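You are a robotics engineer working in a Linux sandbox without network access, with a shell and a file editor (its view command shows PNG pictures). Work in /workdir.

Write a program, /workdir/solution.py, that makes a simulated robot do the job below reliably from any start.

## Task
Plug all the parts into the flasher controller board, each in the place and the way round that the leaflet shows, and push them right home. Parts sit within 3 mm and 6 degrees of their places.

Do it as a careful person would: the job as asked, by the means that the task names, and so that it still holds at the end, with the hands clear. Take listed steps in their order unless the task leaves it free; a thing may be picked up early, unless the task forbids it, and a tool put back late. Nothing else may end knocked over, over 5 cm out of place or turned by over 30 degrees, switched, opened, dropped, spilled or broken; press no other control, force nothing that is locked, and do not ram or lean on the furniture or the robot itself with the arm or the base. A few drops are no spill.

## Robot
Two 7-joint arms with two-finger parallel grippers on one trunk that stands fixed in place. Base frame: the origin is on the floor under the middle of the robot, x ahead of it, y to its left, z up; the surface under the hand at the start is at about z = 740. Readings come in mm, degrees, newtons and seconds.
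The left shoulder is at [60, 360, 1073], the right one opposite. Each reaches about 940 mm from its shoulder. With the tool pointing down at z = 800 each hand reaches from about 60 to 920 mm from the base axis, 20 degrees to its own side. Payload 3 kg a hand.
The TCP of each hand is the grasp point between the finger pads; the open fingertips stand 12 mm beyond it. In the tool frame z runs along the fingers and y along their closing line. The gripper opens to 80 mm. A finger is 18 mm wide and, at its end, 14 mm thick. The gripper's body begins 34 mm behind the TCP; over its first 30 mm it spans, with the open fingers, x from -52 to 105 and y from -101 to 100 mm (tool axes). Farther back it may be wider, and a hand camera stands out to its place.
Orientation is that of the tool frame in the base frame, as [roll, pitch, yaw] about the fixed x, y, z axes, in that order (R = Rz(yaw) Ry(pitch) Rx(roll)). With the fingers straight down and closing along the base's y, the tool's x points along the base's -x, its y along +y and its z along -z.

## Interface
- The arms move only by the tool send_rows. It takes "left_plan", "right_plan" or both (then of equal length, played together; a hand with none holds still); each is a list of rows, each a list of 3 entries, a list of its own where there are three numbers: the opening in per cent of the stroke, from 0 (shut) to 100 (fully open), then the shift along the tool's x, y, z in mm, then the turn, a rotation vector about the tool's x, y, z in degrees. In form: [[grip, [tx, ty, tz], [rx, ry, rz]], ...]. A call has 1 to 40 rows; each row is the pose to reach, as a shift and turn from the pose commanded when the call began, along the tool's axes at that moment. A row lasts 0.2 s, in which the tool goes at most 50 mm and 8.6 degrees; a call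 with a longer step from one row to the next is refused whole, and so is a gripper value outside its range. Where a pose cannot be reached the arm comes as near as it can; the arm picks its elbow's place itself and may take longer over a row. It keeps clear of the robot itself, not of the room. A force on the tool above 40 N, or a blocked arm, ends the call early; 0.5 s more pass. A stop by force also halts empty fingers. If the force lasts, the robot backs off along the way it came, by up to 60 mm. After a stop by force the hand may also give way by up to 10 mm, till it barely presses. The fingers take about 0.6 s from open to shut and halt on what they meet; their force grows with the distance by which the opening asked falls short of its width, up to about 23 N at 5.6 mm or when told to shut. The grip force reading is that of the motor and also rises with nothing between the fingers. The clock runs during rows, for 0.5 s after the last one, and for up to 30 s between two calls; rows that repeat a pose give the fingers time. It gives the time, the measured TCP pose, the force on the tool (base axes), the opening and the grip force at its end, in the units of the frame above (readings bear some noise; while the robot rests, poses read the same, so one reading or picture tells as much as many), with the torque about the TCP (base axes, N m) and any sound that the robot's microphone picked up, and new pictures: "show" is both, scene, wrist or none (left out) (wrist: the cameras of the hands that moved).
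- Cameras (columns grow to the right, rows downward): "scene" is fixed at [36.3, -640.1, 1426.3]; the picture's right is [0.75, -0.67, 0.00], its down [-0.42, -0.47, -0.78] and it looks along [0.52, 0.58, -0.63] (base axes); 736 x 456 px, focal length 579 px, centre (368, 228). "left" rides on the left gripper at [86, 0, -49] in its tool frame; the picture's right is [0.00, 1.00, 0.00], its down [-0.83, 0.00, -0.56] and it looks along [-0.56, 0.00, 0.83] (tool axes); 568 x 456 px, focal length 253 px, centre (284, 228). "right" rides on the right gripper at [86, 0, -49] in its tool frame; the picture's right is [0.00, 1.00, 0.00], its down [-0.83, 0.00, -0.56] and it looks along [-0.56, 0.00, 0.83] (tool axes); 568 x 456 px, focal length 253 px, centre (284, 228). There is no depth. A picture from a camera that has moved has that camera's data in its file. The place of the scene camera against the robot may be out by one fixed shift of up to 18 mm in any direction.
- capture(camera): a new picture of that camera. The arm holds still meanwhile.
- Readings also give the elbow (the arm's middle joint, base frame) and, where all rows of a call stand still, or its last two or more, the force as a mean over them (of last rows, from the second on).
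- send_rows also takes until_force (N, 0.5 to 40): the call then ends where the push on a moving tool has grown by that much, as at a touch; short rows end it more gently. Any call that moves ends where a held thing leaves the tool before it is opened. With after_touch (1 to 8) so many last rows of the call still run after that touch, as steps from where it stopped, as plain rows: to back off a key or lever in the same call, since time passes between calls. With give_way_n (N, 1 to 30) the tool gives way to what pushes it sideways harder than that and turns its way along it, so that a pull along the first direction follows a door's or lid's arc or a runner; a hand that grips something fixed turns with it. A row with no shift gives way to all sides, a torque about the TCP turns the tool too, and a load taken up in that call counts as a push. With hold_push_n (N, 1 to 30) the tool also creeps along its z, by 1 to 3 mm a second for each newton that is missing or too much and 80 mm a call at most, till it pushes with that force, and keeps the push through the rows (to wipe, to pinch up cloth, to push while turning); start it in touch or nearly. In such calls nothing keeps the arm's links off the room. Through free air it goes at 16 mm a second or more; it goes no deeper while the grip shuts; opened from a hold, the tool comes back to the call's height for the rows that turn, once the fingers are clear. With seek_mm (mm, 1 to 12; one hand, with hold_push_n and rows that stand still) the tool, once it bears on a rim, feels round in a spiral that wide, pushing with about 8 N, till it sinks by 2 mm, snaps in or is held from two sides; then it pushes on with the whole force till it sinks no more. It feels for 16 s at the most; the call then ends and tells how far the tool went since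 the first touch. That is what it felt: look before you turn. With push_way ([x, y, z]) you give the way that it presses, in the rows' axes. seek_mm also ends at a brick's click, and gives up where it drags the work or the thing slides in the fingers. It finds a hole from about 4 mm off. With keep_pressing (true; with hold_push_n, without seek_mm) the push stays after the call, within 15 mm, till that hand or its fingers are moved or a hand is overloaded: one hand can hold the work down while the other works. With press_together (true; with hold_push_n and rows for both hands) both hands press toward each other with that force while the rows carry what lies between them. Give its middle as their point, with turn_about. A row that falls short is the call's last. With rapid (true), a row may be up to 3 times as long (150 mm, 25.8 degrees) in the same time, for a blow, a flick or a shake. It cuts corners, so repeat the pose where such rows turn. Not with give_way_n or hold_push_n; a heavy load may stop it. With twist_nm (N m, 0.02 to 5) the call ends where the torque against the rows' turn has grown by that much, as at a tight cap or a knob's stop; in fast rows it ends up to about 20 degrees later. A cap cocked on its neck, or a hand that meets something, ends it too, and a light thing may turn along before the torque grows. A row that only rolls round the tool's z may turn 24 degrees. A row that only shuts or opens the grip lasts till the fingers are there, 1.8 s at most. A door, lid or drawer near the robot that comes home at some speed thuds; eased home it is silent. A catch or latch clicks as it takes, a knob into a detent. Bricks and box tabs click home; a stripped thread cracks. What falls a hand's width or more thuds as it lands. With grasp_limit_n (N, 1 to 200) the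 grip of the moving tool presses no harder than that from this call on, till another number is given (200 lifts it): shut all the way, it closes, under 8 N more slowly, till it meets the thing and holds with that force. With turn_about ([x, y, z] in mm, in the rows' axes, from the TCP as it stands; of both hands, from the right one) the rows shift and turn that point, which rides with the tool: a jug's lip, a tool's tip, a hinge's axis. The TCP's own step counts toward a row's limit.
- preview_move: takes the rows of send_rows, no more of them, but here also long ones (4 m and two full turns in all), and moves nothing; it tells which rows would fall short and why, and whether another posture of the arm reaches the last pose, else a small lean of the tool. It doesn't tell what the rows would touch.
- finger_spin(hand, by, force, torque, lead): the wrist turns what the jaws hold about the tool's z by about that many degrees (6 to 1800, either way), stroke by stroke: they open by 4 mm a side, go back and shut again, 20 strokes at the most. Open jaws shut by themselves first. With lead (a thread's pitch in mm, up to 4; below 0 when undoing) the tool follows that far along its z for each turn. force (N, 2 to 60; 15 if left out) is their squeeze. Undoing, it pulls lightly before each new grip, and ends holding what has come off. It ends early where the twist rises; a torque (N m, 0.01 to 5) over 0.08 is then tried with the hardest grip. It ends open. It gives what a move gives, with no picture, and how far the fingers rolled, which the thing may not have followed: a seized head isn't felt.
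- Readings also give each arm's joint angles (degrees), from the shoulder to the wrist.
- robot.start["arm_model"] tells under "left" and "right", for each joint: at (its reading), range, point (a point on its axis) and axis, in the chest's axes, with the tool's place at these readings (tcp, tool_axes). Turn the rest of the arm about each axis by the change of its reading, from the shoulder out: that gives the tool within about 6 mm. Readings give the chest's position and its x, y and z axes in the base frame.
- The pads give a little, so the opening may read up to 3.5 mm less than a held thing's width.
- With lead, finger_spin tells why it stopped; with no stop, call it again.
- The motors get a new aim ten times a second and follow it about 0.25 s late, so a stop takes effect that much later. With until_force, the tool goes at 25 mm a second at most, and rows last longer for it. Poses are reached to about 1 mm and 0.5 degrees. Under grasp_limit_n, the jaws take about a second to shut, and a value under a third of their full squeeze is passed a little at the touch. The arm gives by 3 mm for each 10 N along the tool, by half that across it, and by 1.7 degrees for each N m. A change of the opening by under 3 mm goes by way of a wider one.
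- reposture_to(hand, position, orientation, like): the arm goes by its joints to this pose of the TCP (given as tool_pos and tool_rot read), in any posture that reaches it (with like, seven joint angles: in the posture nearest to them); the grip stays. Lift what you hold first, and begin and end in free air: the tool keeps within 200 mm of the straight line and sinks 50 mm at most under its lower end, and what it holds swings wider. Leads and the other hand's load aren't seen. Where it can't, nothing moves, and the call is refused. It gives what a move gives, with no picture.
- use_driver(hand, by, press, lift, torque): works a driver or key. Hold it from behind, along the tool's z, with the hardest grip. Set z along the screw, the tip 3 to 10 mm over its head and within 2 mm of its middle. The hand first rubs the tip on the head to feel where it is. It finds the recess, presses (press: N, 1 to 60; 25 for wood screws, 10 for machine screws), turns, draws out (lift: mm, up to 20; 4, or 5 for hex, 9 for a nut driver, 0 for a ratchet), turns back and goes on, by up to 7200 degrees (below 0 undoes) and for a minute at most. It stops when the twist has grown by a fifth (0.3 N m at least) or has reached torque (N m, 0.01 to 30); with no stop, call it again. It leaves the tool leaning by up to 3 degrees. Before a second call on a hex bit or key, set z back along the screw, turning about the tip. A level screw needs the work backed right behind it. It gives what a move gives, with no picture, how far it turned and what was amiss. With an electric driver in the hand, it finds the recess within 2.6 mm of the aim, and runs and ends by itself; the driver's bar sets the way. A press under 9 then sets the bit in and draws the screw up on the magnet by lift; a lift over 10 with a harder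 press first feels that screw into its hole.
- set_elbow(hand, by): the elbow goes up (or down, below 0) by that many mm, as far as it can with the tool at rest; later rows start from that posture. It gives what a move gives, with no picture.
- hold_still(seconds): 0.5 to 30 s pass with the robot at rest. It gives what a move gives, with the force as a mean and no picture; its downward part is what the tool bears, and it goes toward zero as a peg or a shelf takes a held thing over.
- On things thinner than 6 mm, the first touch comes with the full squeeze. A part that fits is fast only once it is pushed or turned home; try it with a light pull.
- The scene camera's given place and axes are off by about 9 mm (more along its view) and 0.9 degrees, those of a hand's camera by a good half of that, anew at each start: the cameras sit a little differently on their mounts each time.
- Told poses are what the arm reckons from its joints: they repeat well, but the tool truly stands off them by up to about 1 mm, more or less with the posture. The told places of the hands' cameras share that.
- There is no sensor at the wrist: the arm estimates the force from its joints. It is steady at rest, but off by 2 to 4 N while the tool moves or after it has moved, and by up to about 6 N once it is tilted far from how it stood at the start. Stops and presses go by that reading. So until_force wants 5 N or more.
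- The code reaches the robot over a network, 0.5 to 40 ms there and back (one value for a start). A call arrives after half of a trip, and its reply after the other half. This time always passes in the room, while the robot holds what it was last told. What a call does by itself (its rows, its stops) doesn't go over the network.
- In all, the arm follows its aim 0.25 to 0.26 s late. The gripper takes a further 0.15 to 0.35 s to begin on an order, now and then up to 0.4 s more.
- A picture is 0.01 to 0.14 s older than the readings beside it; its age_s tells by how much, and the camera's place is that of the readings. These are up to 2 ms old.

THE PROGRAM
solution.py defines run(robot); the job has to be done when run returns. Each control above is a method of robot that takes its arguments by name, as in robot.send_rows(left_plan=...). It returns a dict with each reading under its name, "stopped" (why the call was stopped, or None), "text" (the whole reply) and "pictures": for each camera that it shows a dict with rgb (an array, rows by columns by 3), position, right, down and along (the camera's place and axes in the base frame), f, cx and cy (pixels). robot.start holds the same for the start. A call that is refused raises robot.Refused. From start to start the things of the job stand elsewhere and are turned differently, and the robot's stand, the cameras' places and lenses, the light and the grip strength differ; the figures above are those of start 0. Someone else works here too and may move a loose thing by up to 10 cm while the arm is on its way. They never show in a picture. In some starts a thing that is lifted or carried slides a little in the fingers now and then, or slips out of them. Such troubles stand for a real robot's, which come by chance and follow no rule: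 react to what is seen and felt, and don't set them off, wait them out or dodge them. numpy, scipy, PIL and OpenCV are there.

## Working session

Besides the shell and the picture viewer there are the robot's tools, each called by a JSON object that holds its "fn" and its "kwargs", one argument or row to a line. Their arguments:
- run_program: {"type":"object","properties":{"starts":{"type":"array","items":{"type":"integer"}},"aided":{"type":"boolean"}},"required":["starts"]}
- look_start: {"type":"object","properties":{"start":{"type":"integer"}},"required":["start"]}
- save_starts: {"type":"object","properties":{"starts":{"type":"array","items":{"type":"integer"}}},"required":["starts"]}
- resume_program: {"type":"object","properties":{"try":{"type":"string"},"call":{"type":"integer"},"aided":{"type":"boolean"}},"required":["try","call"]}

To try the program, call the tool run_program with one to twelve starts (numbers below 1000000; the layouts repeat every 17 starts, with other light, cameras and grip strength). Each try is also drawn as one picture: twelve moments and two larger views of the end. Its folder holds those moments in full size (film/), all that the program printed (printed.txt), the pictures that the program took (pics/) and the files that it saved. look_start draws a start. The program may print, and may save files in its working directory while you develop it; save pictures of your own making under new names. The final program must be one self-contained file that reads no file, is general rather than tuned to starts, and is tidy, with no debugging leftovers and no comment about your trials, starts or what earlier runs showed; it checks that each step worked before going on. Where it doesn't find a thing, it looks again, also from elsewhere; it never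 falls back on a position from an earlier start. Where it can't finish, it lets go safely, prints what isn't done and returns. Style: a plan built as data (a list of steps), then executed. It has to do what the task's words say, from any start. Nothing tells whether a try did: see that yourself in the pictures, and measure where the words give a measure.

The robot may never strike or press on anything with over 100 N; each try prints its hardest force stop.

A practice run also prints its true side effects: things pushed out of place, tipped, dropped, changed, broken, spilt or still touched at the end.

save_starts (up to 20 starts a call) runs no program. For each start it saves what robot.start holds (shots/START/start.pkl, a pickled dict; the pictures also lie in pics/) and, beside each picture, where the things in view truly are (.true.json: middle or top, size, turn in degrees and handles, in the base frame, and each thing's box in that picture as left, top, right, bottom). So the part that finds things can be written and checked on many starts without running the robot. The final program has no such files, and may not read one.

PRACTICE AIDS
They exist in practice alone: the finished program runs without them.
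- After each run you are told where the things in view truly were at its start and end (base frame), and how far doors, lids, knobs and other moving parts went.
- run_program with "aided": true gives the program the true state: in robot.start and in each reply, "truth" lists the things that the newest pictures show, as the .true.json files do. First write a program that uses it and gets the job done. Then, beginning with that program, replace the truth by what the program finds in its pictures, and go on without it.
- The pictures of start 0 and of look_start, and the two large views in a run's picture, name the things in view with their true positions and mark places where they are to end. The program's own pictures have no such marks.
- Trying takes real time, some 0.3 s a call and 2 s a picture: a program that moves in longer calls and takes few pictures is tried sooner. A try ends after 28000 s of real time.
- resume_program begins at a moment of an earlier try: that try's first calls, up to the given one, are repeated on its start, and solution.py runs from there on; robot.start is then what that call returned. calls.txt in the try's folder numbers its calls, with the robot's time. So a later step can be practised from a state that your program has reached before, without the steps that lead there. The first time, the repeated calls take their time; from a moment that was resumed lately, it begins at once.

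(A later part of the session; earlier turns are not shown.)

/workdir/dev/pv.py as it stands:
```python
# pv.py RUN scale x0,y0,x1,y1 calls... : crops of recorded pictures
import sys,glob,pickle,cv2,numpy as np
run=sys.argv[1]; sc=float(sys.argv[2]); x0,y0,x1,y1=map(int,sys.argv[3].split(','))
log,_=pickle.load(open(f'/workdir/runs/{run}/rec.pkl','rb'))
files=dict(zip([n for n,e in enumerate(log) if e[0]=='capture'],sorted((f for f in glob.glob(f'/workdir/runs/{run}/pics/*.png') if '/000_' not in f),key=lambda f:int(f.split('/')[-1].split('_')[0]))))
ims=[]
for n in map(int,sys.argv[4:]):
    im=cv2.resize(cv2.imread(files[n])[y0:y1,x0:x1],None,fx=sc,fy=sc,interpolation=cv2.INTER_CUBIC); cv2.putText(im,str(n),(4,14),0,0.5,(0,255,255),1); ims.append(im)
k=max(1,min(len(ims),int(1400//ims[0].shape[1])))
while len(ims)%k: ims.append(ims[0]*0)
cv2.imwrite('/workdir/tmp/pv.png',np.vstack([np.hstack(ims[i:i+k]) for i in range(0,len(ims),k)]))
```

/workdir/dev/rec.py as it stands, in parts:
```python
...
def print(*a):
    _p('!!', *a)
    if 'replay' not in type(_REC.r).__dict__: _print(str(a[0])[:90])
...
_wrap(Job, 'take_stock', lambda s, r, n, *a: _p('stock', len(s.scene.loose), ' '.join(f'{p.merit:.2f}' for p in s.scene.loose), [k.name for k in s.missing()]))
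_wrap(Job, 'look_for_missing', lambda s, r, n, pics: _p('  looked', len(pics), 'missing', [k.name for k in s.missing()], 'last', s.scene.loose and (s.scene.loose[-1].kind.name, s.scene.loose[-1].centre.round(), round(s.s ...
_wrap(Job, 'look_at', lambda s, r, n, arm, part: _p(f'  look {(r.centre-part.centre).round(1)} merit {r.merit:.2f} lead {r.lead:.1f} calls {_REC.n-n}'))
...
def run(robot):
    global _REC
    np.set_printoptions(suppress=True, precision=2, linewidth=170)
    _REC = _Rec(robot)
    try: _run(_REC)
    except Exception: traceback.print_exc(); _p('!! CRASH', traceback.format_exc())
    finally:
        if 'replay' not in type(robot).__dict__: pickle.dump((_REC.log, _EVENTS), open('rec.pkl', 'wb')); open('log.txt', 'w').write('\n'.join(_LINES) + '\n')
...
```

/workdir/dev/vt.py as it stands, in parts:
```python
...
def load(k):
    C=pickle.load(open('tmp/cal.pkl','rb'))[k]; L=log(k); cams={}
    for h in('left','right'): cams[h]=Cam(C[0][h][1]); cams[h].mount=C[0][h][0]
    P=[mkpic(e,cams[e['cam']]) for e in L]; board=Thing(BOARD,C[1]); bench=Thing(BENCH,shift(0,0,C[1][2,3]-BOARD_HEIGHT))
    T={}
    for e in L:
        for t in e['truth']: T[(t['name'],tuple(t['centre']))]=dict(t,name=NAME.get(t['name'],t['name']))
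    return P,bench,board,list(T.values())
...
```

{"fn": "run_program", "kwargs": {
  "starts": [3,88,11,28,45,5,6,7,8,10,1,2],
  "aided": true
}}

```text
start 3: the program ran to its end; ended at 198 s after 95 calls; force stops 0; side effects: none; picture: runs/017_start3/film.png
truly, at the start (base frame, mm): relay middle [572.0, 68.0, 748.0], turned 83.0 degrees; red fuse middle [836.0, -46.0, 742.0], turned -16.0 degrees; green terminal plug middle [486.0, 126.0, 751.0], turned 90.0 degrees; relay middle [894.0, 117.0, 758.0], turned -12.0 degrees; yellow fuse middle [808.0, -92.0, 742.0], turned -81.0 degrees; green terminal plug middle [568.0, -24.0, 751.0], turned 160.0 degrees; relay middle [552.0, -80.0, 758.0], turned -96.0 degrees; blue fuse middle [554.0, -134.0, 742.0], turned 62.0 degrees; green terminal plug middle [799.0, -342.0, 751.0], turned 98.0 degrees; orange terminal plug middle [706.0, -408.0, 751.0], turned 75.0 degrees; timer card middle [715.0, -303.0, 769.0], turned -86.0 degrees; buzzer middle [621.0, -409.0, 752.0], turned -123.0 degrees; black knob middle [498.0, -395.0, 749.0], turned -122.0 degrees; parts holder middle [672.0, -283.0, 748.0], turned -86.0 degrees; parts holder middle [683.0, 132.0, 748.0], turned -90.0 degrees; blue lead middle [523.0, -563.0, 742.0]
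truly, at the end (base frame, mm): relay middle [572.0, 68.0, 748.0], turned 83.0 degrees; red fuse middle [836.0, -46.0, 742.0], turned -16.0 degrees; green terminal plug middle [727.0, -33.0, 779.0], turned -90.0 degrees; relay middle [894.0, 117.0, 758.0], turned -12.0 degrees; yellow fuse middle [808.0, -92.0, 742.0], turned -81.0 degrees; green terminal plug middle [727.0, 10.0, 779.0], turned -90.0 degrees; relay middle [552.0, -80.0, 758.0], turned -96.0 degrees; blue fuse middle [554.0, -134.0, 742.0], turned 62.0 degrees; green terminal plug middle [742.0, -399.0, 747.0], turned 108.0 degrees; orange terminal plug middle [727.0, -168.0, 780.0], turned -90.0 degrees; timer card middle [715.0, -303.0, 769.0], turned -86.0 degrees; buzzer middle [621.0, -409.0, 752.0], turned -123.0 degrees; black knob middle [498.0, -395.0, 749.0], turned -122.0 degrees; parts holder middle [672.0, -283.0, 748.0], turned -86.0 degrees; yellow lead middle [623.0, -563.0, 742.0]; leaflet middle [977.0, -126.0, 873.0], turned -94.0 degrees
green plug into LAMP 3: it isn't where it was
Traceback (most recent call last):
  File "solution.py", line 2287, in carry_out
    self.advance(step)
    ~~~~~~~~~~~~^^^^^^
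  File "solution.py", line 2277, in advance
    self.take(part, move)
    ~~~~~~~~~^^^^^^^^^^^^
  File "solution.py", line 2102, in take
    seen = self.look_at(arm, part)
  File "solution.py", line 2358, in g
    r = f(self, *a, **k)
  File "solution.py", line 1987, in look_at
    raise Trouble("it isn't where it was")
<run_path>.Trouble: it isn't where it was

During handling of the above exception, another exception occurred:

Traceback (most recent call last):
  File "solution.py", line 2396, in run
    try: _run(_REC)
         ~~~~^^^^^^
  File "solution.py", line 2324, in run
    left = job.work_through(PLAN)
  File "solution.py", line 2308, in work_through
    self.carry_out(step)
    ~~~~~~~~~~~~~~^^^^^^
  File "solution.py", line 2294, in carry_out
    self.search()
    ~~~~~~~~~~~^^
  File "solution.py", line 1974, in search
    places[:0] = self.look_for_missing(list(itertools.islice(views, 3)), aim)
                 ~~~~~~~~~~~~~~~~~~~~~^^^^^^^^^^^^^^^^^^^^^^^^^^^^^^^^^^^^^^^
  File "solution.py", line 2359, in g
    if after: after(self, r, n0, *a, **k)
              ~~~~~^^^^^^^^^^^^^^^^^^^^^^
TypeError: <lambda>() takes 4 positional arguments but 5 were given

start 88: the program ran to its end; ended at 642 s after 347 calls; force stops 0; side effects: none; picture: runs/017_start88/film.png
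truly, at the start (base frame, mm): relay middle [572.0, 69.0, 748.0], turned 83.0 degrees; red fuse middle [836.0, -46.0, 742.0], turned -16.0 degrees; green terminal plug middle [486.0, 127.0, 751.0], turned 90.0 degrees; relay middle [894.0, 117.0, 758.0], turned -12.0 degrees; yellow fuse middle [808.0, -92.0, 742.0], turned -81.0 degrees; green terminal plug middle [568.0, -24.0, 751.0], turned 160.0 degrees; relay middle [552.0, -80.0, 758.0], turned -96.0 degrees; blue fuse middle [554.0, -134.0, 742.0], turned 62.0 degrees; green terminal plug middle [799.0, -342.0, 751.0], turned 98.0 degrees; orange terminal plug middle [706.0, -408.0, 751.0], turned 75.0 degrees; timer card middle [715.0, -303.0, 769.0], turned -86.0 degrees; buzzer middle [621.0, -409.0, 752.0], turned -123.0 degrees; black knob middle [498.0, -395.0, 749.0], turned -122.0 degrees; parts holder middle [683.0, 132.0, 748.0], turned -90.0 degrees; parts holder middle [672.0, -283.0, 748.0], turned -86.0 degrees; blue lead middle [523.0, -562.0, 742.0]
truly, at the end (base frame, mm): relay middle [685.0, -32.0, 786.0], turned -90.0 degrees; red fuse middle [493.0, -157.0, 742.0], turned 178.0 degrees; green terminal plug middle [727.0, -32.0, 780.0], turned -90.0 degrees; relay middle [685.0, -74.0, 786.0], turned -91.0 degrees; yellow fuse middle [643.0, -32.0, 779.0], turned 90.0 degrees; green terminal plug middle [727.0, 10.0, 779.0], turned -90.0 degrees; relay middle [685.0, 10.0, 786.0], turned -89.0 degrees; blue fuse middle [643.0, -74.0, 779.0], turned 90.0 degrees; green terminal plug middle [727.0, -74.0, 779.0], turned -90.0 degrees; orange terminal plug middle [727.0, -168.0, 779.0], turned -90.0 degrees; timer card middle [685.0, -142.0, 789.0], turned -91.0 degrees; buzzer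 middle [645.0, -120.0, 780.0], turned -89.0 degrees; black knob middle [645.0, -172.0, 783.0], turned -118.0 degrees; parts holder middle [673.0, -283.0, 748.0], turned -85.0 degrees; parts holder middle [683.0, 132.0, 748.0], turned -90.0 degrees
red fuse into FUSE 1: the fingers shut to 0.0 mm
red fuse into FUSE 1: it isn't where it was
Traceback (most recent call last):
  File "solution.py", line 2287, in carry_out
    self.advance(step)
    ~~~~~~~~~~~~^^^^^^
  File "solution.py", line 2277, in advance
    self.take(part, move)
    ~~~~~~~~~^^^^^^^^^^^^
  File "solution.py", line 2102, in take
    seen = self.look_at(arm, part)
  File "solution.py", line 2358, in g
    r = f(self, *a, **k)
  File "solution.py", line 1987, in look_at
    raise Trouble("it isn't where it was")
<run_path>.Trouble: it isn't where it was

During handling of the above exception, another exception occurred:

Traceback (most recent call last):
  File "solution.py", line 2396, in run
    try: _run(_REC)
         ~~~~^^^^^^
  File "solution.py", line 2324, in run
    left = job.work_through(PLAN)
  File "solution.py", line 2308, in work_through
    self.carry_out(step)
    ~~~~~~~~~~~~~~^^^^^^
  File "solution.py", line 2294, in carry_out
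    self.search()
    ~~~~~~~~~~~^^
  File "solution.py", line 1974, in search
    places[:0] = self.look_for_missing(list(itertools.islice(views, 3)), aim)
                 ~~~~~~~~~~~~~~~~~~~~~^^^^^^^^^^^^^^^^^^^^^^^^^^^^^^^^^^^^^^^
  File "solution.py", line 2359, in g
    if after: after(self, r, n0, *a, **k)
              ~~~~~^^^^^^^^^^^^^^^^^^^^^^
TypeError: <lambda>() takes 4 positional arguments but 5 were given

start 11: the program ran to its end; ended at 614 s after 317 calls; force stops 0; side effects: none; picture: runs/017_start11/film.png
truly, at the start (base frame, mm): relay middle [521.0, 189.0, 758.0], turned 119.0 degrees; red fuse middle [839.0, 310.0, 742.0], turned 163.0 degrees; green terminal plug middle [777.0, 253.0, 747.0], turned -99.0 degrees; relay middle [540.0, 0.0, 758.0], turned 11.0 degrees; yellow fuse middle [805.0, -32.0, 742.0], turned -144.0 degrees; green terminal plug middle [832.0, 200.0, 751.0], turned -13.0 degrees; relay middle [775.0, -151.0, 758.0], turned 36.0 degrees; blue fuse middle [577.0, 167.0, 742.0], turned 79.0 degrees; green terminal plug middle [750.0, -280.0, 751.0], turned -89.0 degrees; orange terminal plug middle [705.0, -277.0, 751.0], turned 65.0 degrees; timer card middle [709.0, -204.0, 769.0], turned -95.0 degrees; buzzer middle [518.0, -126.0, 752.0], turned -86.0 degrees; black knob middle [789.0, -210.0, 749.0], turned 71.0 degrees; parts holder middle [669.0, -177.0, 748.0], turned -95.0 degrees; parts holder middle [683.0, 232.0, 748.0], turned -90.0 degrees; blue lead middle [523.0, -463.0, 742.0]
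truly, at the end (base frame, mm): relay middle [685.0, 68.0, 786.0], turned -90.0 degrees; red fuse middle [839.0, 310.0, 742.0], turned 163.0 degrees; green terminal plug middle [727.0, 68.0, 779.0], turned -90.0 degrees; relay middle [685.0, 110.0, 786.0], turned -90.0 degrees; yellow fuse middle [834.0, -85.0, 742.0], turned -144.0 degrees; green terminal plug middle [727.0, 110.0, 779.0], turned -90.0 degrees; relay middle [685.0, 26.0, 786.0], turned -90.0 degrees; blue fuse middle [643.0, 26.0, 779.0], turned 90.0 degrees; green terminal plug middle [727.0, 26.0, 779.0], turned -91.0 degrees; orange terminal plug middle [727.0, -68.0, 779.0], turned -90.0 degrees; timer card middle [685.0, -42.0, 789.0], turned -89.0 degrees; buzzer middle [645.0, -20.0, 780.0], turned -91.0 degrees; black knob middle [645.0, -72.0, 783.0], turned 70.0 degrees; parts holder middle [668.0, -177.0, 748.0], turned -95.0 degrees; leaflet middle [994.0, 32.0, 873.0], turned -90.0 degrees; parts holder middle [683.0, 232.0, 748.0], turned -90.0 degrees
Traceback (most recent call last):
  File "solution.py", line 2396, in run
    try: _run(_REC)
         ~~~~^^^^^^
  File "solution.py", line 2324, in run
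    left = job.work_through(PLAN)
  File "solution.py", line 2308, in work_through
    self.carry_out(step)
    ~~~~~~~~~~~~~~^^^^^^
  File "solution.py", line 2287, in carry_out
    self.advance(step)
    ~~~~~~~~~~~~^^^^^^
  File "solution.py", line 2275, in advance
    self.drag_clear(part, step)
    ~~~~~~~~~~~~~~~^^^^^^^^^^^^
  File "solution.py", line 2227, in drag_clear
    return self.search()
           ~~~~~~~~~~~^^
  File "solution.py", line 1974, in search
    places[:0] = self.look_for_missing(list(itertools.islice(views, 3)), aim)
                 ~~~~~~~~~~~~~~~~~~~~~^^^^^^^^^^^^^^^^^^^^^^^^^^^^^^^^^^^^^^^
  File "solution.py", line 2359, in g
    if after: after(self, r, n0, *a, **k)
              ~~~~~^^^^^^^^^^^^^^^^^^^^^^
TypeError: <lambda>() takes 4 positional arguments but 5 were given

start 28: the program ran to its end; ended at 590 s after 310 calls; force stops 0; side effects: none; picture: runs/017_start28/film.png
truly, at the start (base frame, mm): relay middle [521.0, 189.0, 758.0], turned 119.0 degrees; red fuse middle [839.0, 310.0, 742.0], turned 163.0 degrees; green terminal plug middle [777.0, 253.0, 747.0], turned -99.0 degrees; relay middle [540.0, 0.0, 758.0], turned 11.0 degrees; yellow fuse middle [805.0, -32.0, 742.0], turned -144.0 degrees; green terminal plug middle [832.0, 200.0, 751.0], turned -13.0 degrees; relay middle [775.0, -151.0, 758.0], turned 36.0 degrees; blue fuse middle [577.0, 167.0, 742.0], turned 79.0 degrees; green terminal plug middle [750.0, -280.0, 751.0], turned -89.0 degrees; orange terminal plug middle [705.0, -277.0, 751.0], turned 65.0 degrees; timer card middle [709.0, -204.0, 769.0], turned -95.0 degrees; buzzer middle [518.0, -126.0, 752.0], turned -86.0 degrees; black knob middle [789.0, -210.0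, 749.0], turned 71.0 degrees; parts holder middle [683.0, 232.0, 748.0], turned -90.0 degrees; blue lead middle [523.0, -463.0, 742.0]; parts holder middle [669.0, -177.0, 748.0], turned -95.0 degrees
truly, at the end (base frame, mm): red fuse middle [839.0, 310.0, 742.0], turned 163.0 degrees; green terminal plug middle [727.0, 68.0, 779.0], turned -90.0 degrees; relay middle [685.0, 68.0, 786.0], turned -90.0 degrees; yellow fuse middle [834.0, -84.0, 742.0], turned -143.0 degrees; green terminal plug middle [727.0, 110.0, 780.0], turned -90.0 degrees; relay middle [685.0, 26.0, 786.0], turned -90.0 degrees; blue fuse middle [643.0, 26.0, 779.0], turned 90.0 degrees; green terminal plug middle [727.0, 26.0, 779.0], turned -90.0 degrees; orange terminal plug middle [727.0, -68.0, 779.0], turned -89.0 degrees; timer card middle [685.0, -42.0, 789.0], turned -90.0 degrees; buzzer middle [645.0, -20.0, 779.0], turned -92.0 degrees; black knob middle [645.0, -72.0, 783.0], turned 71.0 degrees; parts holder middle [669.0, -177.0, 748.0], turned -95.0 degrees; leaflet middle [994.0, 32.0, 873.0], turned -90.0 degrees; parts holder middle [683.0, 232.0, 748.0], turned -90.0 degrees
Traceback (most recent call last):
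  File "solution.py", line 2396, in run
    try: _run(_REC)
         ~~~~^^^^^^
  File "solution.py", line 2324, in run
    left = job.work_through(PLAN)
  File "solution.py", line 2308, in work_through
    self.carry_out(step)
    ~~~~~~~~~~~~~~^^^^^^
  File "solution.py", line 2287, in carry_out
    self.advance(step)
    ~~~~~~~~~~~~^^^^^^
  File "solution.py", line 2275, in advance
    self.drag_clear(part, step)
    ~~~~~~~~~~~~~~~^^^^^^^^^^^^
  File "solution.py", line 2227, in drag_clear
    return self.search()
           ~~~~~~~~~~~^^
  File "solution.py", line 1974, in search
    places[:0] = self.look_for_missing(list(itertools.islice(views, 3)), aim)
                 ~~~~~~~~~~~~~~~~~~~~~^^^^^^^^^^^^^^^^^^^^^^^^^^^^^^^^^^^^^^^
  File "solution.py", line 2359, in g
    if after: after(self, r, n0, *a, **k)
              ~~~~~^^^^^^^^^^^^^^^^^^^^^^
TypeError: <lambda>() takes 4 positional arguments but 5 were given

start 45: the program ran to its end; ended at 728 s after 387 calls; force stops 0; side effects: none; picture: runs/017_start45/film.png
truly, at the start (base frame, mm): relay middle [521.0, 189.0, 758.0], turned 119.0 degrees; red fuse middle [839.0, 310.0, 742.0], turned 163.0 degrees; green terminal plug middle [776.0, 253.0, 747.0], turned -99.0 degrees; relay middle [540.0, 1.0, 758.0], turned 11.0 degrees; yellow fuse middle [805.0, -32.0, 742.0], turned -144.0 degrees; green terminal plug middle [832.0, 200.0, 751.0], turned -13.0 degrees; relay middle [775.0, -151.0, 758.0], turned 36.0 degrees; blue fuse middle [577.0, 167.0, 742.0], turned 79.0 degrees; green terminal plug middle [750.0, -279.0, 751.0], turned -89.0 degrees; orange terminal plug middle [705.0, -277.0, 751.0], turned 65.0 degrees; timer card middle [709.0, -204.0, 769.0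], turned -95.0 degrees; buzzer middle [518.0, -126.0, 752.0], turned -86.0 degrees; black knob middle [789.0, -209.0, 749.0], turned 71.0 degrees; parts holder middle [683.0, 232.0, 748.0], turned -90.0 degrees; blue lead middle [523.0, -462.0, 742.0]; yellow lead middle [623.0, -463.0, 742.0]
truly, at the end (base frame, mm): relay middle [685.0, 110.0, 786.0], turned -90.0 degrees; red fuse middle [839.0, 310.0, 742.0], turned 163.0 degrees; green terminal plug middle [727.0, 68.0, 779.0], turned -90.0 degrees; relay middle [685.0, 68.0, 786.0], turned -90.0 degrees; yellow fuse middle [834.0, -83.0, 742.0], turned -144.0 degrees; green terminal plug middle [727.0, 110.0, 779.0], turned -90.0 degrees; relay middle [685.0, 26.0, 786.0], turned -89.0 degrees; blue fuse middle [643.0, 26.0, 779.0], turned 90.0 degrees; green terminal plug middle [727.0, 26.0, 779.0], turned -91.0 degrees; orange terminal plug middle [727.0, -68.0, 779.0], turned -90.0 degrees; timer card middle [685.0, -42.0, 789.0], turned -90.0 degrees; buzzer middle [645.0, -20.0, 780.0], turned -92.0 degrees; black knob middle [645.0, -72.0, 783.0], turned 70.0 degrees; parts holder middle [669.0, -177.0, 748.0], turned -95.0 degrees; leaflet middle [994.0, 32.0, 873.0], turned -90.0 degrees; parts holder middle [683.0, 232.0, 748.0], turned -90.0 degrees
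Traceback (most recent call last):
  File "solution.py", line 2396, in run
    try: _run(_REC)
         ~~~~^^^^^^
  File "solution.py", line 2324, in run
    left = job.work_through(PLAN)
  File "solution.py", line 2308, in work_through
    self.carry_out(step)
    ~~~~~~~~~~~~~~^^^^^^
  File "solution.py", line 2287, in carry_out
    self.advance(step)
    ~~~~~~~~~~~~^^^^^^
  File "solution.py", line 2275, in advance
    self.drag_clear(part, step)
    ~~~~~~~~~~~~~~~^^^^^^^^^^^^
  File "solution.py", line 2227, in drag_clear
    return self.search()
           ~~~~~~~~~~~^^
  File "solution.py", line 1974, in search
    places[:0] = self.look_for_missing(list(itertools.islice(views, 3)), aim)
                 ~~~~~~~~~~~~~~~~~~~~~^^^^^^^^^^^^^^^^^^^^^^^^^^^^^^^^^^^^^^^
  File "solution.py", line 2359, in g
    if after: after(self, r, n0, *a, **k)
              ~~~~~^^^^^^^^^^^^^^^^^^^^^^
TypeError: <lambda>() takes 4 positional arguments but 5 were given

start 5: the program ran to its end; ended at 126 s after 60 calls; force stops 0; side effects: none; picture: runs/017_start5/film.png
truly, at the start (base frame, mm): relay middle [464.0, 98.0, 758.0], turned 25.0 degrees; red fuse middle [405.0, 89.0, 742.0], turned 163.0 degrees; green terminal plug middle [745.0, 285.0, 751.0], turned -47.0 degrees; relay middle [675.0, 166.0, 758.0], turned 171.0 degrees; yellow fuse middle [581.0, -127.0, 742.0], turned 72.0 degrees; green terminal plug middle [728.0, 47.0, 751.0], turned -81.0 degrees; relay middle [422.0, 31.0, 758.0], turned -52.0 degrees; blue fuse middle [419.0, 276.0, 742.0], turned 124.0 degrees; green terminal plug middle [712.0, -56.0, 751.0], turned 31.0 degrees; orange terminal plug middle [682.0, -223.0, 751.0], turned 84.0 degrees; timer card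 middle [625.0, -215.0, 769.0], turned -90.0 degrees; buzzer middle [423.0, -85.0, 752.0], turned 89.0 degrees; black knob middle [636.0, -310.0, 749.0], turned 18.0 degrees; parts holder middle [583.0, 232.0, 748.0], turned -90.0 degrees; parts holder middle [583.0, -192.0, 748.0], turned -90.0 degrees; yellow lead middle [523.0, -463.0, 742.0]
truly, at the end (base frame, mm): relay middle [464.0, 98.0, 758.0], turned 25.0 degrees; red fuse middle [405.0, 89.0, 742.0], turned 163.0 degrees; green terminal plug middle [745.0, 285.0, 751.0], turned -47.0 degrees; relay middle [675.0, 166.0, 758.0], turned 171.0 degrees; yellow fuse middle [581.0, -127.0, 742.0], turned 72.0 degrees; green terminal plug middle [687.0, -27.0, 751.0], turned -80.0 degrees; relay middle [422.0, 31.0, 758.0], turned -52.0 degrees; blue fuse middle [419.0, 276.0, 742.0], turned 124.0 degrees; green terminal plug middle [712.0, -56.0, 751.0], turned 31.0 degrees; orange terminal plug middle [627.0, -68.0, 780.0], turned -89.0 degrees; timer card middle [625.0, -215.0, 769.0], turned -90.0 degrees; buzzer middle [423.0, -85.0, 752.0], turned 89.0 degrees; black knob middle [636.0, -310.0, 749.0], turned 18.0 degrees; leaflet middle [862.0, -4.0, 873.0], turned -93.0 degrees; parts holder middle [583.0, 232.0, 748.0], turned -90.0 degrees; parts holder middle [583.0, -192.0, 748.0], turned -90.0 degrees
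green plug into LAMP 1: it isn't where it was
Traceback (most recent call last):
  File "solution.py", line 2287, in carry_out
    self.advance(step)
    ~~~~~~~~~~~~^^^^^^
  File "solution.py", line 2277, in advance
    self.take(part, move)
    ~~~~~~~~~^^^^^^^^^^^^
  File "solution.py", line 2102, in take
    seen = self.look_at(arm, part)
  File "solution.py", line 2358, in g
    r = f(self, *a, **k)
  File "solution.py", line 1987, in look_at
    raise Trouble("it isn't where it was")
<run_path>.Trouble: it isn't where it was

During handling of the above exception, another exception occurred:

Traceback (most recent call last):
  File "solution.py", line 2396, in run
    try: _run(_REC)
         ~~~~^^^^^^
  File "solution.py", line 2324, in run
    left = job.work_through(PLAN)
  File "solution.py", line 2308, in work_through
    self.carry_out(step)
    ~~~~~~~~~~~~~~^^^^^^
  File "solution.py", line 2294, in carry_out
    self.search()
    ~~~~~~~~~~~^^
  File "solution.py", line 1974, in search
    places[:0] = self.look_for_missing(list(itertools.islice(views, 3)), aim)
                 ~~~~~~~~~~~~~~~~~~~~~^^^^^^^^^^^^^^^^^^^^^^^^^^^^^^^^^^^^^^^
  File "solution.py", line 2359, in g
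    if after: after(self, r, n0, *a, **k)
              ~~~~~^^^^^^^^^^^^^^^^^^^^^^
TypeError: <lambda>() takes 4 positional arguments but 5 were given

start 6: the program ran to its end; ended at 631 s after 334 calls; force stops 0; side effects: none; picture: runs/017_start6/film.png
truly, at the start (base frame, mm): relay middle [383.0, 105.0, 758.0], turned -31.0 degrees; red fuse middle [637.0, 237.0, 742.0], turned -79.0 degrees; green terminal plug middle [375.0, 303.0, 751.0], turned -158.0 degrees; relay middle [669.0, 184.0, 758.0], turned 143.0 degrees; yellow fuse middle [535.0, -193.0, 742.0], turned 16.0 degrees; green terminal plug middle [551.0, 262.0, 751.0], turned 139.0 degrees; relay middle [667.0, 75.0, 758.0], turned -17.0 degrees; blue fuse middle [405.0, 57.0, 742.0], turned 85.0 degrees; green terminal plug middle [430.0, -24.0, 751.0], turned 95.0 degrees; orange terminal plug middle [664.0, -204.0, 751.0], turned -124.0 degrees; timer card middle [575.0, -115.0, 769.0], turned -90.0 degrees; buzzer middle [664.0, 22.0, 752.0], turned -10.0 degrees; black knob middle [340.0, 60.0, 749.0], turned 4.0 degrees; parts holder middle [533.0, 332.0, 748.0], turned -90.0 degrees; parts holder middle [533.0, -92.0, 748.0], turned -90.0 degrees; leaflet middle [819.0, 52.0, 873.0], turned -91.0 degrees
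truly, at the end (base frame, mm): relay middle [535.0, 126.0, 786.0], turned -90.0 degrees; red fuse middle [493.0, 210.0, 779.0], turned 90.0 degrees; green terminal plug middle [577.0, 126.0, 779.0], turned -90.0 degrees; relay middle [535.0, 210.0, 786.0], turned -90.0 degrees; yellow fuse middle [493.0, 168.0, 779.0], turned 90.0 degrees; relay middle [535.0, 168.0, 786.0], turned -89.0 degrees; blue fuse middle [493.0, 126.0, 779.0], turned 90.0 degrees; buzzer middle [495.0, 80.0, 780.0], turned -89.0 degrees; black knob middle [495.0, 28.0, 783.0], turned 3.0 degrees; blue plug middle [395.0, -484.0, 746.0], turned 100.0 degrees; blue plug middle [351.0, -484.0, 746.0], turned 97.0 degrees; yellow plug middle [451.0, -484.0, 746.0], turned 103.0 degrees; yellow plug middle [495.0, -484.0, 746.0], turned 93.0 degrees; blue lead middle [373.0, -362.0, 742.0]; yellow lead middle [473.0, -363.0, 742.0]; parts holder middle [533.0, 332.0, 748.0], turned -90.0 degrees
All the parts are plugged in.

start 7: the program ran to its end; ended at 490 s after 250 calls; force stops 0; side effects: none; picture: runs/017_start7/film.png
truly, at the start (base frame, mm): relay middle [599.0, -86.0, 758.0], turned -101.0 degrees; red fuse middle [563.0, 77.0, 742.0], turned -90.0 degrees; green terminal plug middle [625.0, 162.0, 748.0], turned -31.0 degrees; relay middle [843.0, 149.0, 758.0], turned -32.0 degrees; yellow fuse middle [595.0, -17.0, 742.0], turned 134.0 degrees; green terminal plug middle [782.0, 60.0, 751.0], turned 144.0 degrees; relay middle [592.0, -243.0, 758.0], turned -96.0 degrees; blue fuse middle [631.0, -186.0, 742.0], turned 145.0 degrees; green terminal plug middle [873.0, -323.0, 751.0], turned -8.0 degrees; orange terminal plug middle [705.0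, -404.0, 751.0], turned -117.0 degrees; timer card middle [793.0, -333.0, 769.0], turned -92.0 degrees; buzzer middle [646.0, -244.0, 752.0], turned 61.0 degrees; black knob middle [820.0, -421.0, 749.0], turned -175.0 degrees; parts holder middle [733.0, 132.0, 748.0], turned -90.0 degrees; parts holder middle [752.0, -308.0, 748.0], turned -92.0 degrees; blue lead middle [573.0, -562.0, 742.0]
truly, at the end (base frame, mm): relay middle [735.0, 10.0, 786.0], turned -90.0 degrees; red fuse middle [563.0, 77.0, 742.0], turned -90.0 degrees; green terminal plug middle [777.0, 10.0, 779.0], turned -90.0 degrees; relay middle [735.0, -32.0, 786.0], turned -90.0 degrees; yellow fuse middle [595.0, -17.0, 742.0], turned 134.0 degrees; green terminal plug middle [777.0, -32.0, 779.0], turned -90.0 degrees; relay middle [735.0, -74.0, 786.0], turned -90.0 degrees; blue fuse middle [601.0, -227.0, 742.0], turned 145.0 degrees; green terminal plug middle [777.0, -74.0, 779.0], turned -90.0 degrees; orange terminal plug middle [777.0, -168.0, 779.0], turned -90.0 degrees; timer card middle [735.0, -142.0, 789.0], turned -89.0 degrees; buzzer middle [695.0, -120.0, 780.0], turned 89.0 degrees; black knob middle [695.0, -172.0, 783.0], turned -86.0 degrees; parts holder middle [752.0, -308.0, 748.0], turned -92.0 degrees; parts holder middle [733.0, 132.0, 748.0], turned -90.0 degrees; leaflet middle [1021.0, -191.0, 873.0], turned -83.0 degrees
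blue fuse into FUSE 3: it isn't where it was
Traceback (most recent call last):
  File "solution.py", line 2287, in carry_out
    self.advance(step)
    ~~~~~~~~~~~~^^^^^^
  File "solution.py", line 2277, in advance
    self.take(part, move)
    ~~~~~~~~~^^^^^^^^^^^^
  File "solution.py", line 2102, in take
    seen = self.look_at(arm, part)
  File "solution.py", line 2358, in g
    r = f(self, *a, **k)
  File "solution.py", line 1987, in look_at
    raise Trouble("it isn't where it was")
<run_path>.Trouble: it isn't where it was

During handling of the above exception, another exception occurred:

Traceback (most recent call last):
  File "solution.py", line 2396, in run
    try: _run(_REC)
         ~~~~^^^^^^
  File "solution.py", line 2324, in run
    left = job.work_through(PLAN)
  File "solution.py", line 2308, in work_through
    self.carry_out(step)
    ~~~~~~~~~~~~~~^^^^^^
  File "solution.py", line 2294, in carry_out
    self.search()
    ~~~~~~~~~~~^^
  File "solution.py", line 1974, in search
    places[:0] = self.look_for_missing(list(itertools.islice(views, 3)), aim)
                 ~~~~~~~~~~~~~~~~~~~~~^^^^^^^^^^^^^^^^^^^^^^^^^^^^^^^^^^^^^^^
  File "solution.py", line 2359, in g
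    if after: after(self, r, n0, *a, **k)
              ~~~~~^^^^^^^^^^^^^^^^^^^^^^
TypeError: <lambda>() takes 4 positional arguments but 5 were given

start 8: the program ran to its end; ended at 79 s after 39 calls; force stops 0; side effects: none; picture: runs/017_start8/film.png
truly, at the start (base frame, mm): relay middle [650.0, 250.0, 758.0], turned 135.0 degrees; red fuse middle [420.0, 247.0, 742.0], turned -31.0 degrees; green terminal plug middle [332.0, 335.0, 751.0], turned -109.0 degrees; relay middle [529.0, 395.0, 758.0], turned -42.0 degrees; yellow fuse middle [399.0, -108.0, 742.0], turned 130.0 degrees; green terminal plug middle [534.0, 259.0, 751.0], turned 179.0 degrees; relay middle [368.0, 201.0, 758.0], turned 8.0 degrees; blue fuse middle [655.0, 192.0, 742.0], turned -154.0 degrees; green terminal plug middle [674.0, -61.0, 751.0], turned -101.0 degrees; orange terminal plug middle [571.0, -160.0, 760.0], turned 98.0 degrees; timer card middle [612.0, -154.0, 769.0], turned -82.0 degrees; buzzer middle [421.0, 165.0, 752.0], turned 118.0 degrees; black knob middle [337.0, -16.0, 749.0], turned 175.0 degrees; parts holder middle [568.0, -137.0, 748.0], turned -82.0 degrees; parts holder middle [533.0, 332.0, 748.0], turned -90.0 degrees; yellow lead middle [473.0, -363.0, 742.0]
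truly, at the end (base frame, mm): red fuse middle [420.0, 247.0, 742.0], turned -31.0 degrees; green terminal plug middle [332.0, 335.0, 751.0], turned -109.0 degrees; relay middle [529.0, 395.0, 758.0], turned -42.0 degrees; yellow fuse middle [399.0, -108.0, 742.0], turned 130.0 degrees; green terminal plug middle [534.0, 259.0, 751.0], turned 179.0 degrees; relay middle [368.0, 201.0, 758.0], turned 8.0 degrees; blue fuse middle [655.0, 192.0, 742.0], turned -154.0 degrees; green terminal plug middle [674.0, -61.0, 751.0], turned -101.0 degrees; orange terminal plug middle [571.0, -160.0, 760.0], turned 98.0 degrees; timer card middle [612.0, -154.0, 769.0], turned -82.0 degrees; buzzer middle [421.0, 165.0, 752.0], turned 118.0 degrees; black knob middle [337.0, -16.0, 749.0], turned 175.0 degrees; parts holder middle [533.0, 332.0, 748.0], turned -90.0 degrees; leaflet middle [795.0, 179.0, 873.0], turned -93.0 degrees; blue plug middle [395.0, -484.0, 746.0], turned 100.0 degrees; blue plug middle [351.0, -484.0, 746.0], turned 97.0 degrees
Traceback (most recent call last):
  File "solution.py", line 2396, in run
    try: _run(_REC)
         ~~~~^^^^^^
  File "solution.py", line 2324, in run
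    left = job.work_through(PLAN)
  File "solution.py", line 2307, in work_through
    self.survey()
    ~~~~~~~~~~~^^
  File "solution.py", line 1925, in survey
    self.search()
    ~~~~~~~~~~~^^
  File "solution.py", line 1974, in search
    places[:0] = self.look_for_missing(list(itertools.islice(views, 3)), aim)
                 ~~~~~~~~~~~~~~~~~~~~~^^^^^^^^^^^^^^^^^^^^^^^^^^^^^^^^^^^^^^^
  File "solution.py", line 2359, in g
    if after: after(self, r, n0, *a, **k)
              ~~~~~^^^^^^^^^^^^^^^^^^^^^^
TypeError: <lambda>() takes 4 positional arguments but 5 were given

start 10: the program ran to its end; ended at 80 s after 37 calls; force stops 0; side effects: none; picture: runs/017_start10/film.png
truly, at the start (base frame, mm): relay middle [520.0, -60.0, 758.0], turned 178.0 degrees; red fuse middle [773.0, -131.0, 742.0], turned 87.0 degrees; green terminal plug middle [447.0, 43.0, 751.0], turned -136.0 degrees; relay middle [545.0, 258.0, 758.0], turned 21.0 degrees; yellow fuse middle [398.0, -292.0, 742.0], turned 13.0 degrees; green terminal plug middle [679.0, 116.0, 747.0], turned -33.0 degrees; relay middle [472.0, -18.0, 758.0], turned 171.0 degrees; blue fuse middle [526.0, 121.0, 742.0], turned -67.0 degrees; green terminal plug middle [597.0, -174.0, 751.0], turned -77.0 degrees; orange terminal plug middle [674.0, -287.0, 760.0], turned 83.0 degrees; timer card middle [716.0, -293.0, 769.0], turned -97.0 degrees; buzzer middle [439.0, -203.0, 752.0], turned 22.0 degrees; black knob middle [530.0, -182.0, 749.0], turned 12.0 degrees; parts holder middle [633.0, 182.0, 748.0], turned -90.0 degrees; parts holder middle [677.0, -265.0, 748.0], turned -97.0 degrees; leaflet middle [945.0, -49.0, 873.0], turned -85.0 degrees
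truly, at the end (base frame, mm): relay middle [520.0, -60.0, 758.0], turned 178.0 degrees; red fuse middle [773.0, -131.0, 742.0], turned 87.0 degrees; green terminal plug middle [447.0, 43.0, 751.0], turned -136.0 degrees; relay middle [545.0, 258.0, 758.0], turned 21.0 degrees; yellow fuse middle [398.0, -292.0, 742.0], turned 13.0 degrees; green terminal plug middle [679.0, 116.0, 747.0], turned -33.0 degrees; relay middle [472.0, -18.0, 758.0], turned 171.0 degrees; blue fuse middle [526.0, 121.0, 742.0], turned -67.0 degrees; green terminal plug middle [597.0, -174.0, 751.0], turned -77.0 degrees; orange terminal plug middle [674.0, -287.0, 760.0], turned 83.0 degrees; timer card middle [716.0, -293.0, 769.0], turned -97.0 degrees; buzzer middle [439.0, -203.0, 752.0], turned 22.0 degrees; black knob middle [530.0, -182.0, 749.0], turned 12.0 degrees; yellow lead middle [573.0, -513.0, 742.0]; parts holder middle [677.0, -265.0, 748.0], turned -97.0 degrees; yellow plug middle [595.0, -634.0, 746.0], turned 93.0 degrees
Traceback (most recent call last):
  File "solution.py", line 2396, in run
    try: _run(_REC)
         ~~~~^^^^^^
  File "solution.py", line 2324, in run
    left = job.work_through(PLAN)
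  File "solution.py", line 2307, in work_through
    self.survey()
    ~~~~~~~~~~~^^
  File "solution.py", line 1925, in survey
    self.search()
    ~~~~~~~~~~~^^
  File "solution.py", line 1974, in search
    places[:0] = self.look_for_missing(list(itertools.islice(views, 3)), aim)
                 ~~~~~~~~~~~~~~~~~~~~~^^^^^^^^^^^^^^^^^^^^^^^^^^^^^^^^^^^^^^^
  File "solution.py", line 2359, in g
    if after: after(self, r, n0, *a, **k)
              ~~~~~^^^^^^^^^^^^^^^^^^^^^^
TypeError: <lambda>() takes 4 positional arguments but 5 were given

start 1: the program ran to its end; ended at 77 s after 39 calls; force stops 0; side effects: none; picture: runs/017_start1/film.png
truly, at the start (base frame, mm): relay middle [536.0, 144.0, 758.0], turned 13.0 degrees; red fuse middle [815.0, 203.0, 742.0], turned -3.0 degrees; green terminal plug middle [518.0, 274.0, 751.0], turned -13.0 degrees; relay middle [782.0, -22.0, 758.0], turned -133.0 degrees; yellow fuse middle [686.0, -141.0, 742.0], turned -167.0 degrees; green terminal plug middle [769.0, 185.0, 751.0], turned -62.0 degrees; relay middle [564.0, -295.0, 758.0], turned -110.0 degrees; blue fuse middle [838.0, 84.0, 742.0], turned -100.0 degrees; green terminal plug middle [832.0, -60.0, 751.0], turned 100.0 degrees; orange terminal plug middle [667.0, -230.0, 760.0], turned 95.0 degrees; timer card middle [709.0, -226.0, 769.0], turned -85.0 degrees; buzzer middle [489.0, 8.0, 752.0], turned 72.0 degrees; black knob middle [786.0, -193.0, 749.0], turned -72.0 degrees; parts holder middle [665.0, -207.0, 748.0], turned -85.0 degrees; yellow lead middle [623.0, -463.0, 742.0]; blue lead middle [523.0, -462.0, 742.0]
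truly, at the end (base frame, mm): relay middle [536.0, 144.0, 758.0], turned 13.0 degrees; red fuse middle [815.0, 203.0, 742.0], turned -3.0 degrees; green terminal plug middle [518.0, 274.0, 751.0], turned -13.0 degrees; relay middle [782.0, -22.0, 758.0], turned -133.0 degrees; yellow fuse middle [686.0, -141.0, 742.0], turned -167.0 degrees; green terminal plug middle [769.0, 185.0, 751.0], turned -62.0 degrees; relay middle [564.0, -295.0, 758.0], turned -110.0 degrees; blue fuse middle [838.0, 84.0, 742.0], turned -100.0 degrees; green terminal plug middle [832.0, -60.0, 751.0], turned 100.0 degrees; orange terminal plug middle [667.0, -230.0, 760.0], turned 95.0 degrees; timer card middle [709.0, -226.0, 769.0], turned -85.0 degrees; buzzer middle [489.0, 8.0, 752.0], turned 72.0 degrees; black knob middle [786.0, -193.0, 749.0], turned -72.0 degrees; parts holder middle [683.0, 232.0, 748.0], turned -90.0 degrees; blue plug middle [501.0, -584.0, 746.0], turned 97.0 degrees; blue plug middle [545.0, -584.0, 746.0], turned 100.0 degrees
Traceback (most recent call last):
  File "solution.py", line 2396, in run
    try: _run(_REC)
         ~~~~^^^^^^
  File "solution.py", line 2324, in run
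    left = job.work_through(PLAN)
  File "solution.py", line 2307, in work_through
    self.survey()
    ~~~~~~~~~~~^^
  File "solution.py", line 1925, in survey
    self.search()
    ~~~~~~~~~~~^^
  File "solution.py", line 1974, in search
    places[:0] = self.look_for_missing(list(itertools.islice(views, 3)), aim)
                 ~~~~~~~~~~~~~~~~~~~~~^^^^^^^^^^^^^^^^^^^^^^^^^^^^^^^^^^^^^^^
  File "solution.py", line 2359, in g
    if after: after(self, r, n0, *a, **k)
              ~~~~~^^^^^^^^^^^^^^^^^^^^^^
TypeError: <lambda>() takes 4 positional arguments but 5 were given

start 2: the program ran to its end; ended at 633 s after 325 calls; force stops 0; side effects: none; picture: runs/017_start2/film.png
truly, at the start (base frame, mm): relay middle [673.0, 93.0, 758.0], turned -74.0 degrees; red fuse middle [490.0, 374.0, 742.0], turned 179.0 degrees; green terminal plug middle [425.0, 281.0, 751.0], turned -39.0 degrees; relay middle [422.0, 44.0, 758.0], turned -85.0 degrees; yellow fuse middle [352.0, 8.0, 742.0], turned 38.0 degrees; green terminal plug middle [646.0, 217.0, 751.0], turned -79.0 degrees; relay middle [343.0, 137.0, 758.0], turned -111.0 degrees; blue fuse middle [649.0, 404.0, 742.0], turned 63.0 degrees; green terminal plug middle [568.0, -15.0, 751.0], turned -80.0 degrees; orange terminal plug middle [649.0, -193.0, 751.0], turned 3.0 degrees; timer card middle [575.0, -122.0, 769.0], turned -90.0 degrees; buzzer middle [643.0, 146.0, 752.0], turned -156.0 degrees; black knob middle [647.0, -28.0, 749.0], turned -58.0 degrees; parts holder middle [532.0, 316.0, 748.0], turned -87.0 degrees; parts holder middle [534.0, -99.0, 748.0], turned -90.0 degrees; yellow lead middle [473.0, -363.0, 742.0]
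truly, at the end (base frame, mm): relay middle [535.0, 210.0, 786.0], turned -91.0 degrees; red fuse middle [493.0, 210.0, 779.0], turned 90.0 degrees; green terminal plug middle [577.0, 126.0, 779.0], turned -90.0 degrees; relay middle [535.0, 168.0, 786.0], turned -90.0 degrees; yellow fuse middle [493.0, 168.0, 779.0], turned 90.0 degrees; green terminal plug middle [577.0, 210.0, 779.0], turned -90.0 degrees; relay middle [535.0, 126.0, 786.0], turned -89.0 degrees; blue fuse middle [493.0, 126.0, 779.0], turned 90.0 degrees; green terminal plug middle [577.0, 168.0, 780.0], turned -89.0 degrees; orange terminal plug middle [577.0, 32.0, 780.0], turned -90.0 degrees; timer card middle [535.0, 58.0, 789.0], turned -89.0 degrees; buzzer middle [495.0, 80.0, 780.0], turned -91.0 degrees; black knob middle [495.0, 28.0, 783.0], turned -60.0 degrees; blue plug middle [395.0, -484.0, 746.0], turned 100.0 degrees; blue plug middle [351.0, -484.0, 746.0], turned 97.0 degrees; yellow plug middle [451.0, -484.0, 746.0], turned 103.0 degrees
All the parts are plugged in.
```

```bash
cd /workdir; sed -i "s/lambda s, r, n, pics: _p('  looked', len(pics), 'missing'/lambda s, r, n, pics, aim=None: _p('  looked', len(pics), aim is not None and aim[:2].round(), 'doubts', len(r), 'missing'/" dev/rec.py; sed -i "s/except Exception: traceback.print_exc(); _p/except Exception: _print(traceback.format_exc()[-250:]); _p/" dev/rec.py; sed -n '/FUSE 1/,/CRASH/p' runs/017_start88/log.txt | cut -c1-150; python3 dev/calls.py 017_start88 322 347 30 60 | cut -c1-190
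```

```text
[306] FUSE 1 [836. -46. 743.] up 0.0 r~(-197,22|0,22 w19+9)
[310]   look [ 0.7  0.3 -0. ] merit 0.93 lead 0.0 calls 1
[317]   held [-0.8 -0.  -0.7] [-0.4  1.4  0.1] true [-0.4  0.4  1.3]
[323]   look [ 0.3 -0.5  0. ] merit 0.90 lead 0.0 calls 1
[323] FUSE 1 [519. -83. 743.] up 0.0 l>(-90,-30|-180,58 w19+9)
[328]   look [-0.6  0.3 -0.1] merit 0.93 lead 0.0 calls 1
[332] !! red fuse into FUSE 1: the fingers shut to 0.0 mm
[334] FUSE 1 [518. -82. 742.] up 0.0 l>(-90,-30|-180,58 w19+9)
[338] !! red fuse into FUSE 1: it isn't where it was
[347] !! CRASH Traceback (most recent call last):
322 r 602.3 4 g22  [515.2, -78.9, 805.7] [ 178.  -20. -179.] F [0.2, 1.2, -0.2] w 17.4  
323 capture right []
324 r 604.4 7 g22  [500.0, -79.5, 1000.7] [ 180.   -0. -180.] F [-0.2, 1.3, 0.6] w 17.4  
325 r reposture [399.5, -560.1, 1049.8] None
326 l reposture [500.3, 60.5, 1000.3] None
327 l 613.3 8 g35  [518.4, -75.0, 805.2] [-180.   30.   90.] F [-0.9, -1.2, -1.2] w 27.9  
328 capture left []
329 l 614.2 2 g35  [517.9, -73.7, 791.2] [180.  30.  90.] F [1.1, -1.7, 1.2] w 27.9  
330 l 618.1 17 g35 {'until': 6.0} [518.8, -74.0, 755.1] [-180.   30.   90.] F [-0.3, -1.4, 0.4] w 27.9  stopped in row 17 (left hand):
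331 l 619.1 2 g35  [518.8, -74.0, 755.1] [-180.   30.   90.] F [-0.4, -1.4, 0.2] w 27.9  
332 l 620.4 2 g0  [518.8, -74.0, 755.1] [-180.   30.   90.] F [-0.3, -1.7, 0.1] w 0.0  
333 l 621.7 2 g8  [518.8, -74.0, 755.1] [-180.   30.   90.] F [-0.3, -1.6, -0.1] w 5.9  
334 l 623.0 4 g8  [518.2, -73.3, 805.0] [-180.   30.   90.] F [-0.3, -0.8, -2.0] w 5.9  
335 l 625.2 8 g8  [500.0, 59.7, 1000.1] [180.   0.  90.] F [0.0, -1.7, -1.5] w 5.9  
336 l reposture [499.9, 59.7, 1000.1] None
337 l 628.0 8 g35  [517.6, -73.5, 805.5] [180.  30.  90.] F [0.3, -0.9, -0.9] w 27.9  
338 capture left []
339 l 629.4 4 g35  [517.3, -74.1, 855.4] [-180.   30.   90.] F [0.0, -1.8, -2.9] w 27.9  
340 l 631.3 7 g35  [500.4, 60.6, 1000.2] [-180.    0.   90.] F [-1.0, -1.3, -1.0] w 27.9  
341 l reposture [400.6, 559.5, 1049.9] None
342 r 637.4 14 g100  [545.1, -82.3, 859.4] [-180.  -25.  180.] F [-0.8, 0.7, 0.7] w 79.7  
343 capture right []
344 r 639.2 6 g100  [506.4, -85.2, 847.1] [ 180.   -0. -165.] F [-0.9, -0.2, 0.3] w 79.7  
345 capture right []
346 r 641.9 11 g100  [516.3, -85.3, 844.4] [-180.   -8. -100.] F [-1.1, 0.7, -1.3] w 79.7  
347 capture right []
```

```bash
cd /workdir; python3 - <<'E'
import pickle
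log,ev=pickle.load(open('runs/017_start88/rec.pkl','rb'))
for n in range(320,348):
    t=[(t['centre'],t['yaw'],t['tilt']) for t in log[n][2].get('truth') or [] if t['name']=='red fuse']
    print(n,log[n][0],t,end='; ') if t else 0
E
python3 dev/pv.py 017_start88 2 184,60,384,300 328 338
```

```text
320 send_rows [([518.0, -82.0, 743.0], 180.0, 83)]; 321 send_rows [([518.0, -83.0, 742.0], 180.0, 85)]; 322 send_rows [([518.0, -83.0, 742.0], 180.0, 88)]; 323 capture [([518.0, -83.0, 742.0], 180.0, 88)]; 324 send_rows [([518.0, -83.0, 742.0], 180.0, 88)]; 325 reposture_to [([518.0, -83.0, 742.0], 180.0, 88)]; 326 reposture_to [([518.0, -83.0, 742.0], 180.0, 88)]; 327 send_rows [([518.0, -83.0, 742.0], 180.0, 88)]; 328 capture [([518.0, -83.0, 742.0], 180.0, 88)]; 329 send_rows [([499.0, -139.0, 742.0], 178.0, 88)]; 330 send_rows [([493.0, -157.0, 742.0], 178.0, 88)]; 331 send_rows [([493.0, -157.0, 742.0], 178.0, 88)]; 332 send_rows [([493.0, -157.0, 742.0], 178.0, 88)]; 333 send_rows [([493.0, -157.0, 742.0], 178.0, 88)]; 334 send_rows [([493.0, -157.0, 742.0], 178.0, 88)]; 335 send_rows [([493.0, -157.0, 742.0], 178.0, 88)]; 336 reposture_to [([493.0, -157.0, 742.0], 178.0, 88)]; 337 send_rows [([493.0, -157.0, 742.0], 178.0, 88)]; 338 capture [([493.0, -157.0, 742.0], 178.0, 88)]; 339 send_rows [([493.0, -157.0, 742.0], 178.0, 88)]; 340 send_rows [([493.0, -157.0, 742.0], 178.0, 88)]; 341 reposture_to [([493.0, -157.0, 742.0], 178.0, 88)]; 342 send_rows [([493.0, -157.0, 742.0], 178.0, 88)]; 343 capture [([493.0, -157.0, 742.0], 178.0, 88)]; 344 send_rows [([493.0, -157.0, 742.0], 178.0, 88)]; 345 capture [([493.0, -157.0, 742.0], 178.0, 88)]; 346 send_rows [([493.0, -157.0, 742.0], 178.0, 88)]; 347 capture [([493.0, -157.0, 742.0], 178.0, 88)]; 
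```

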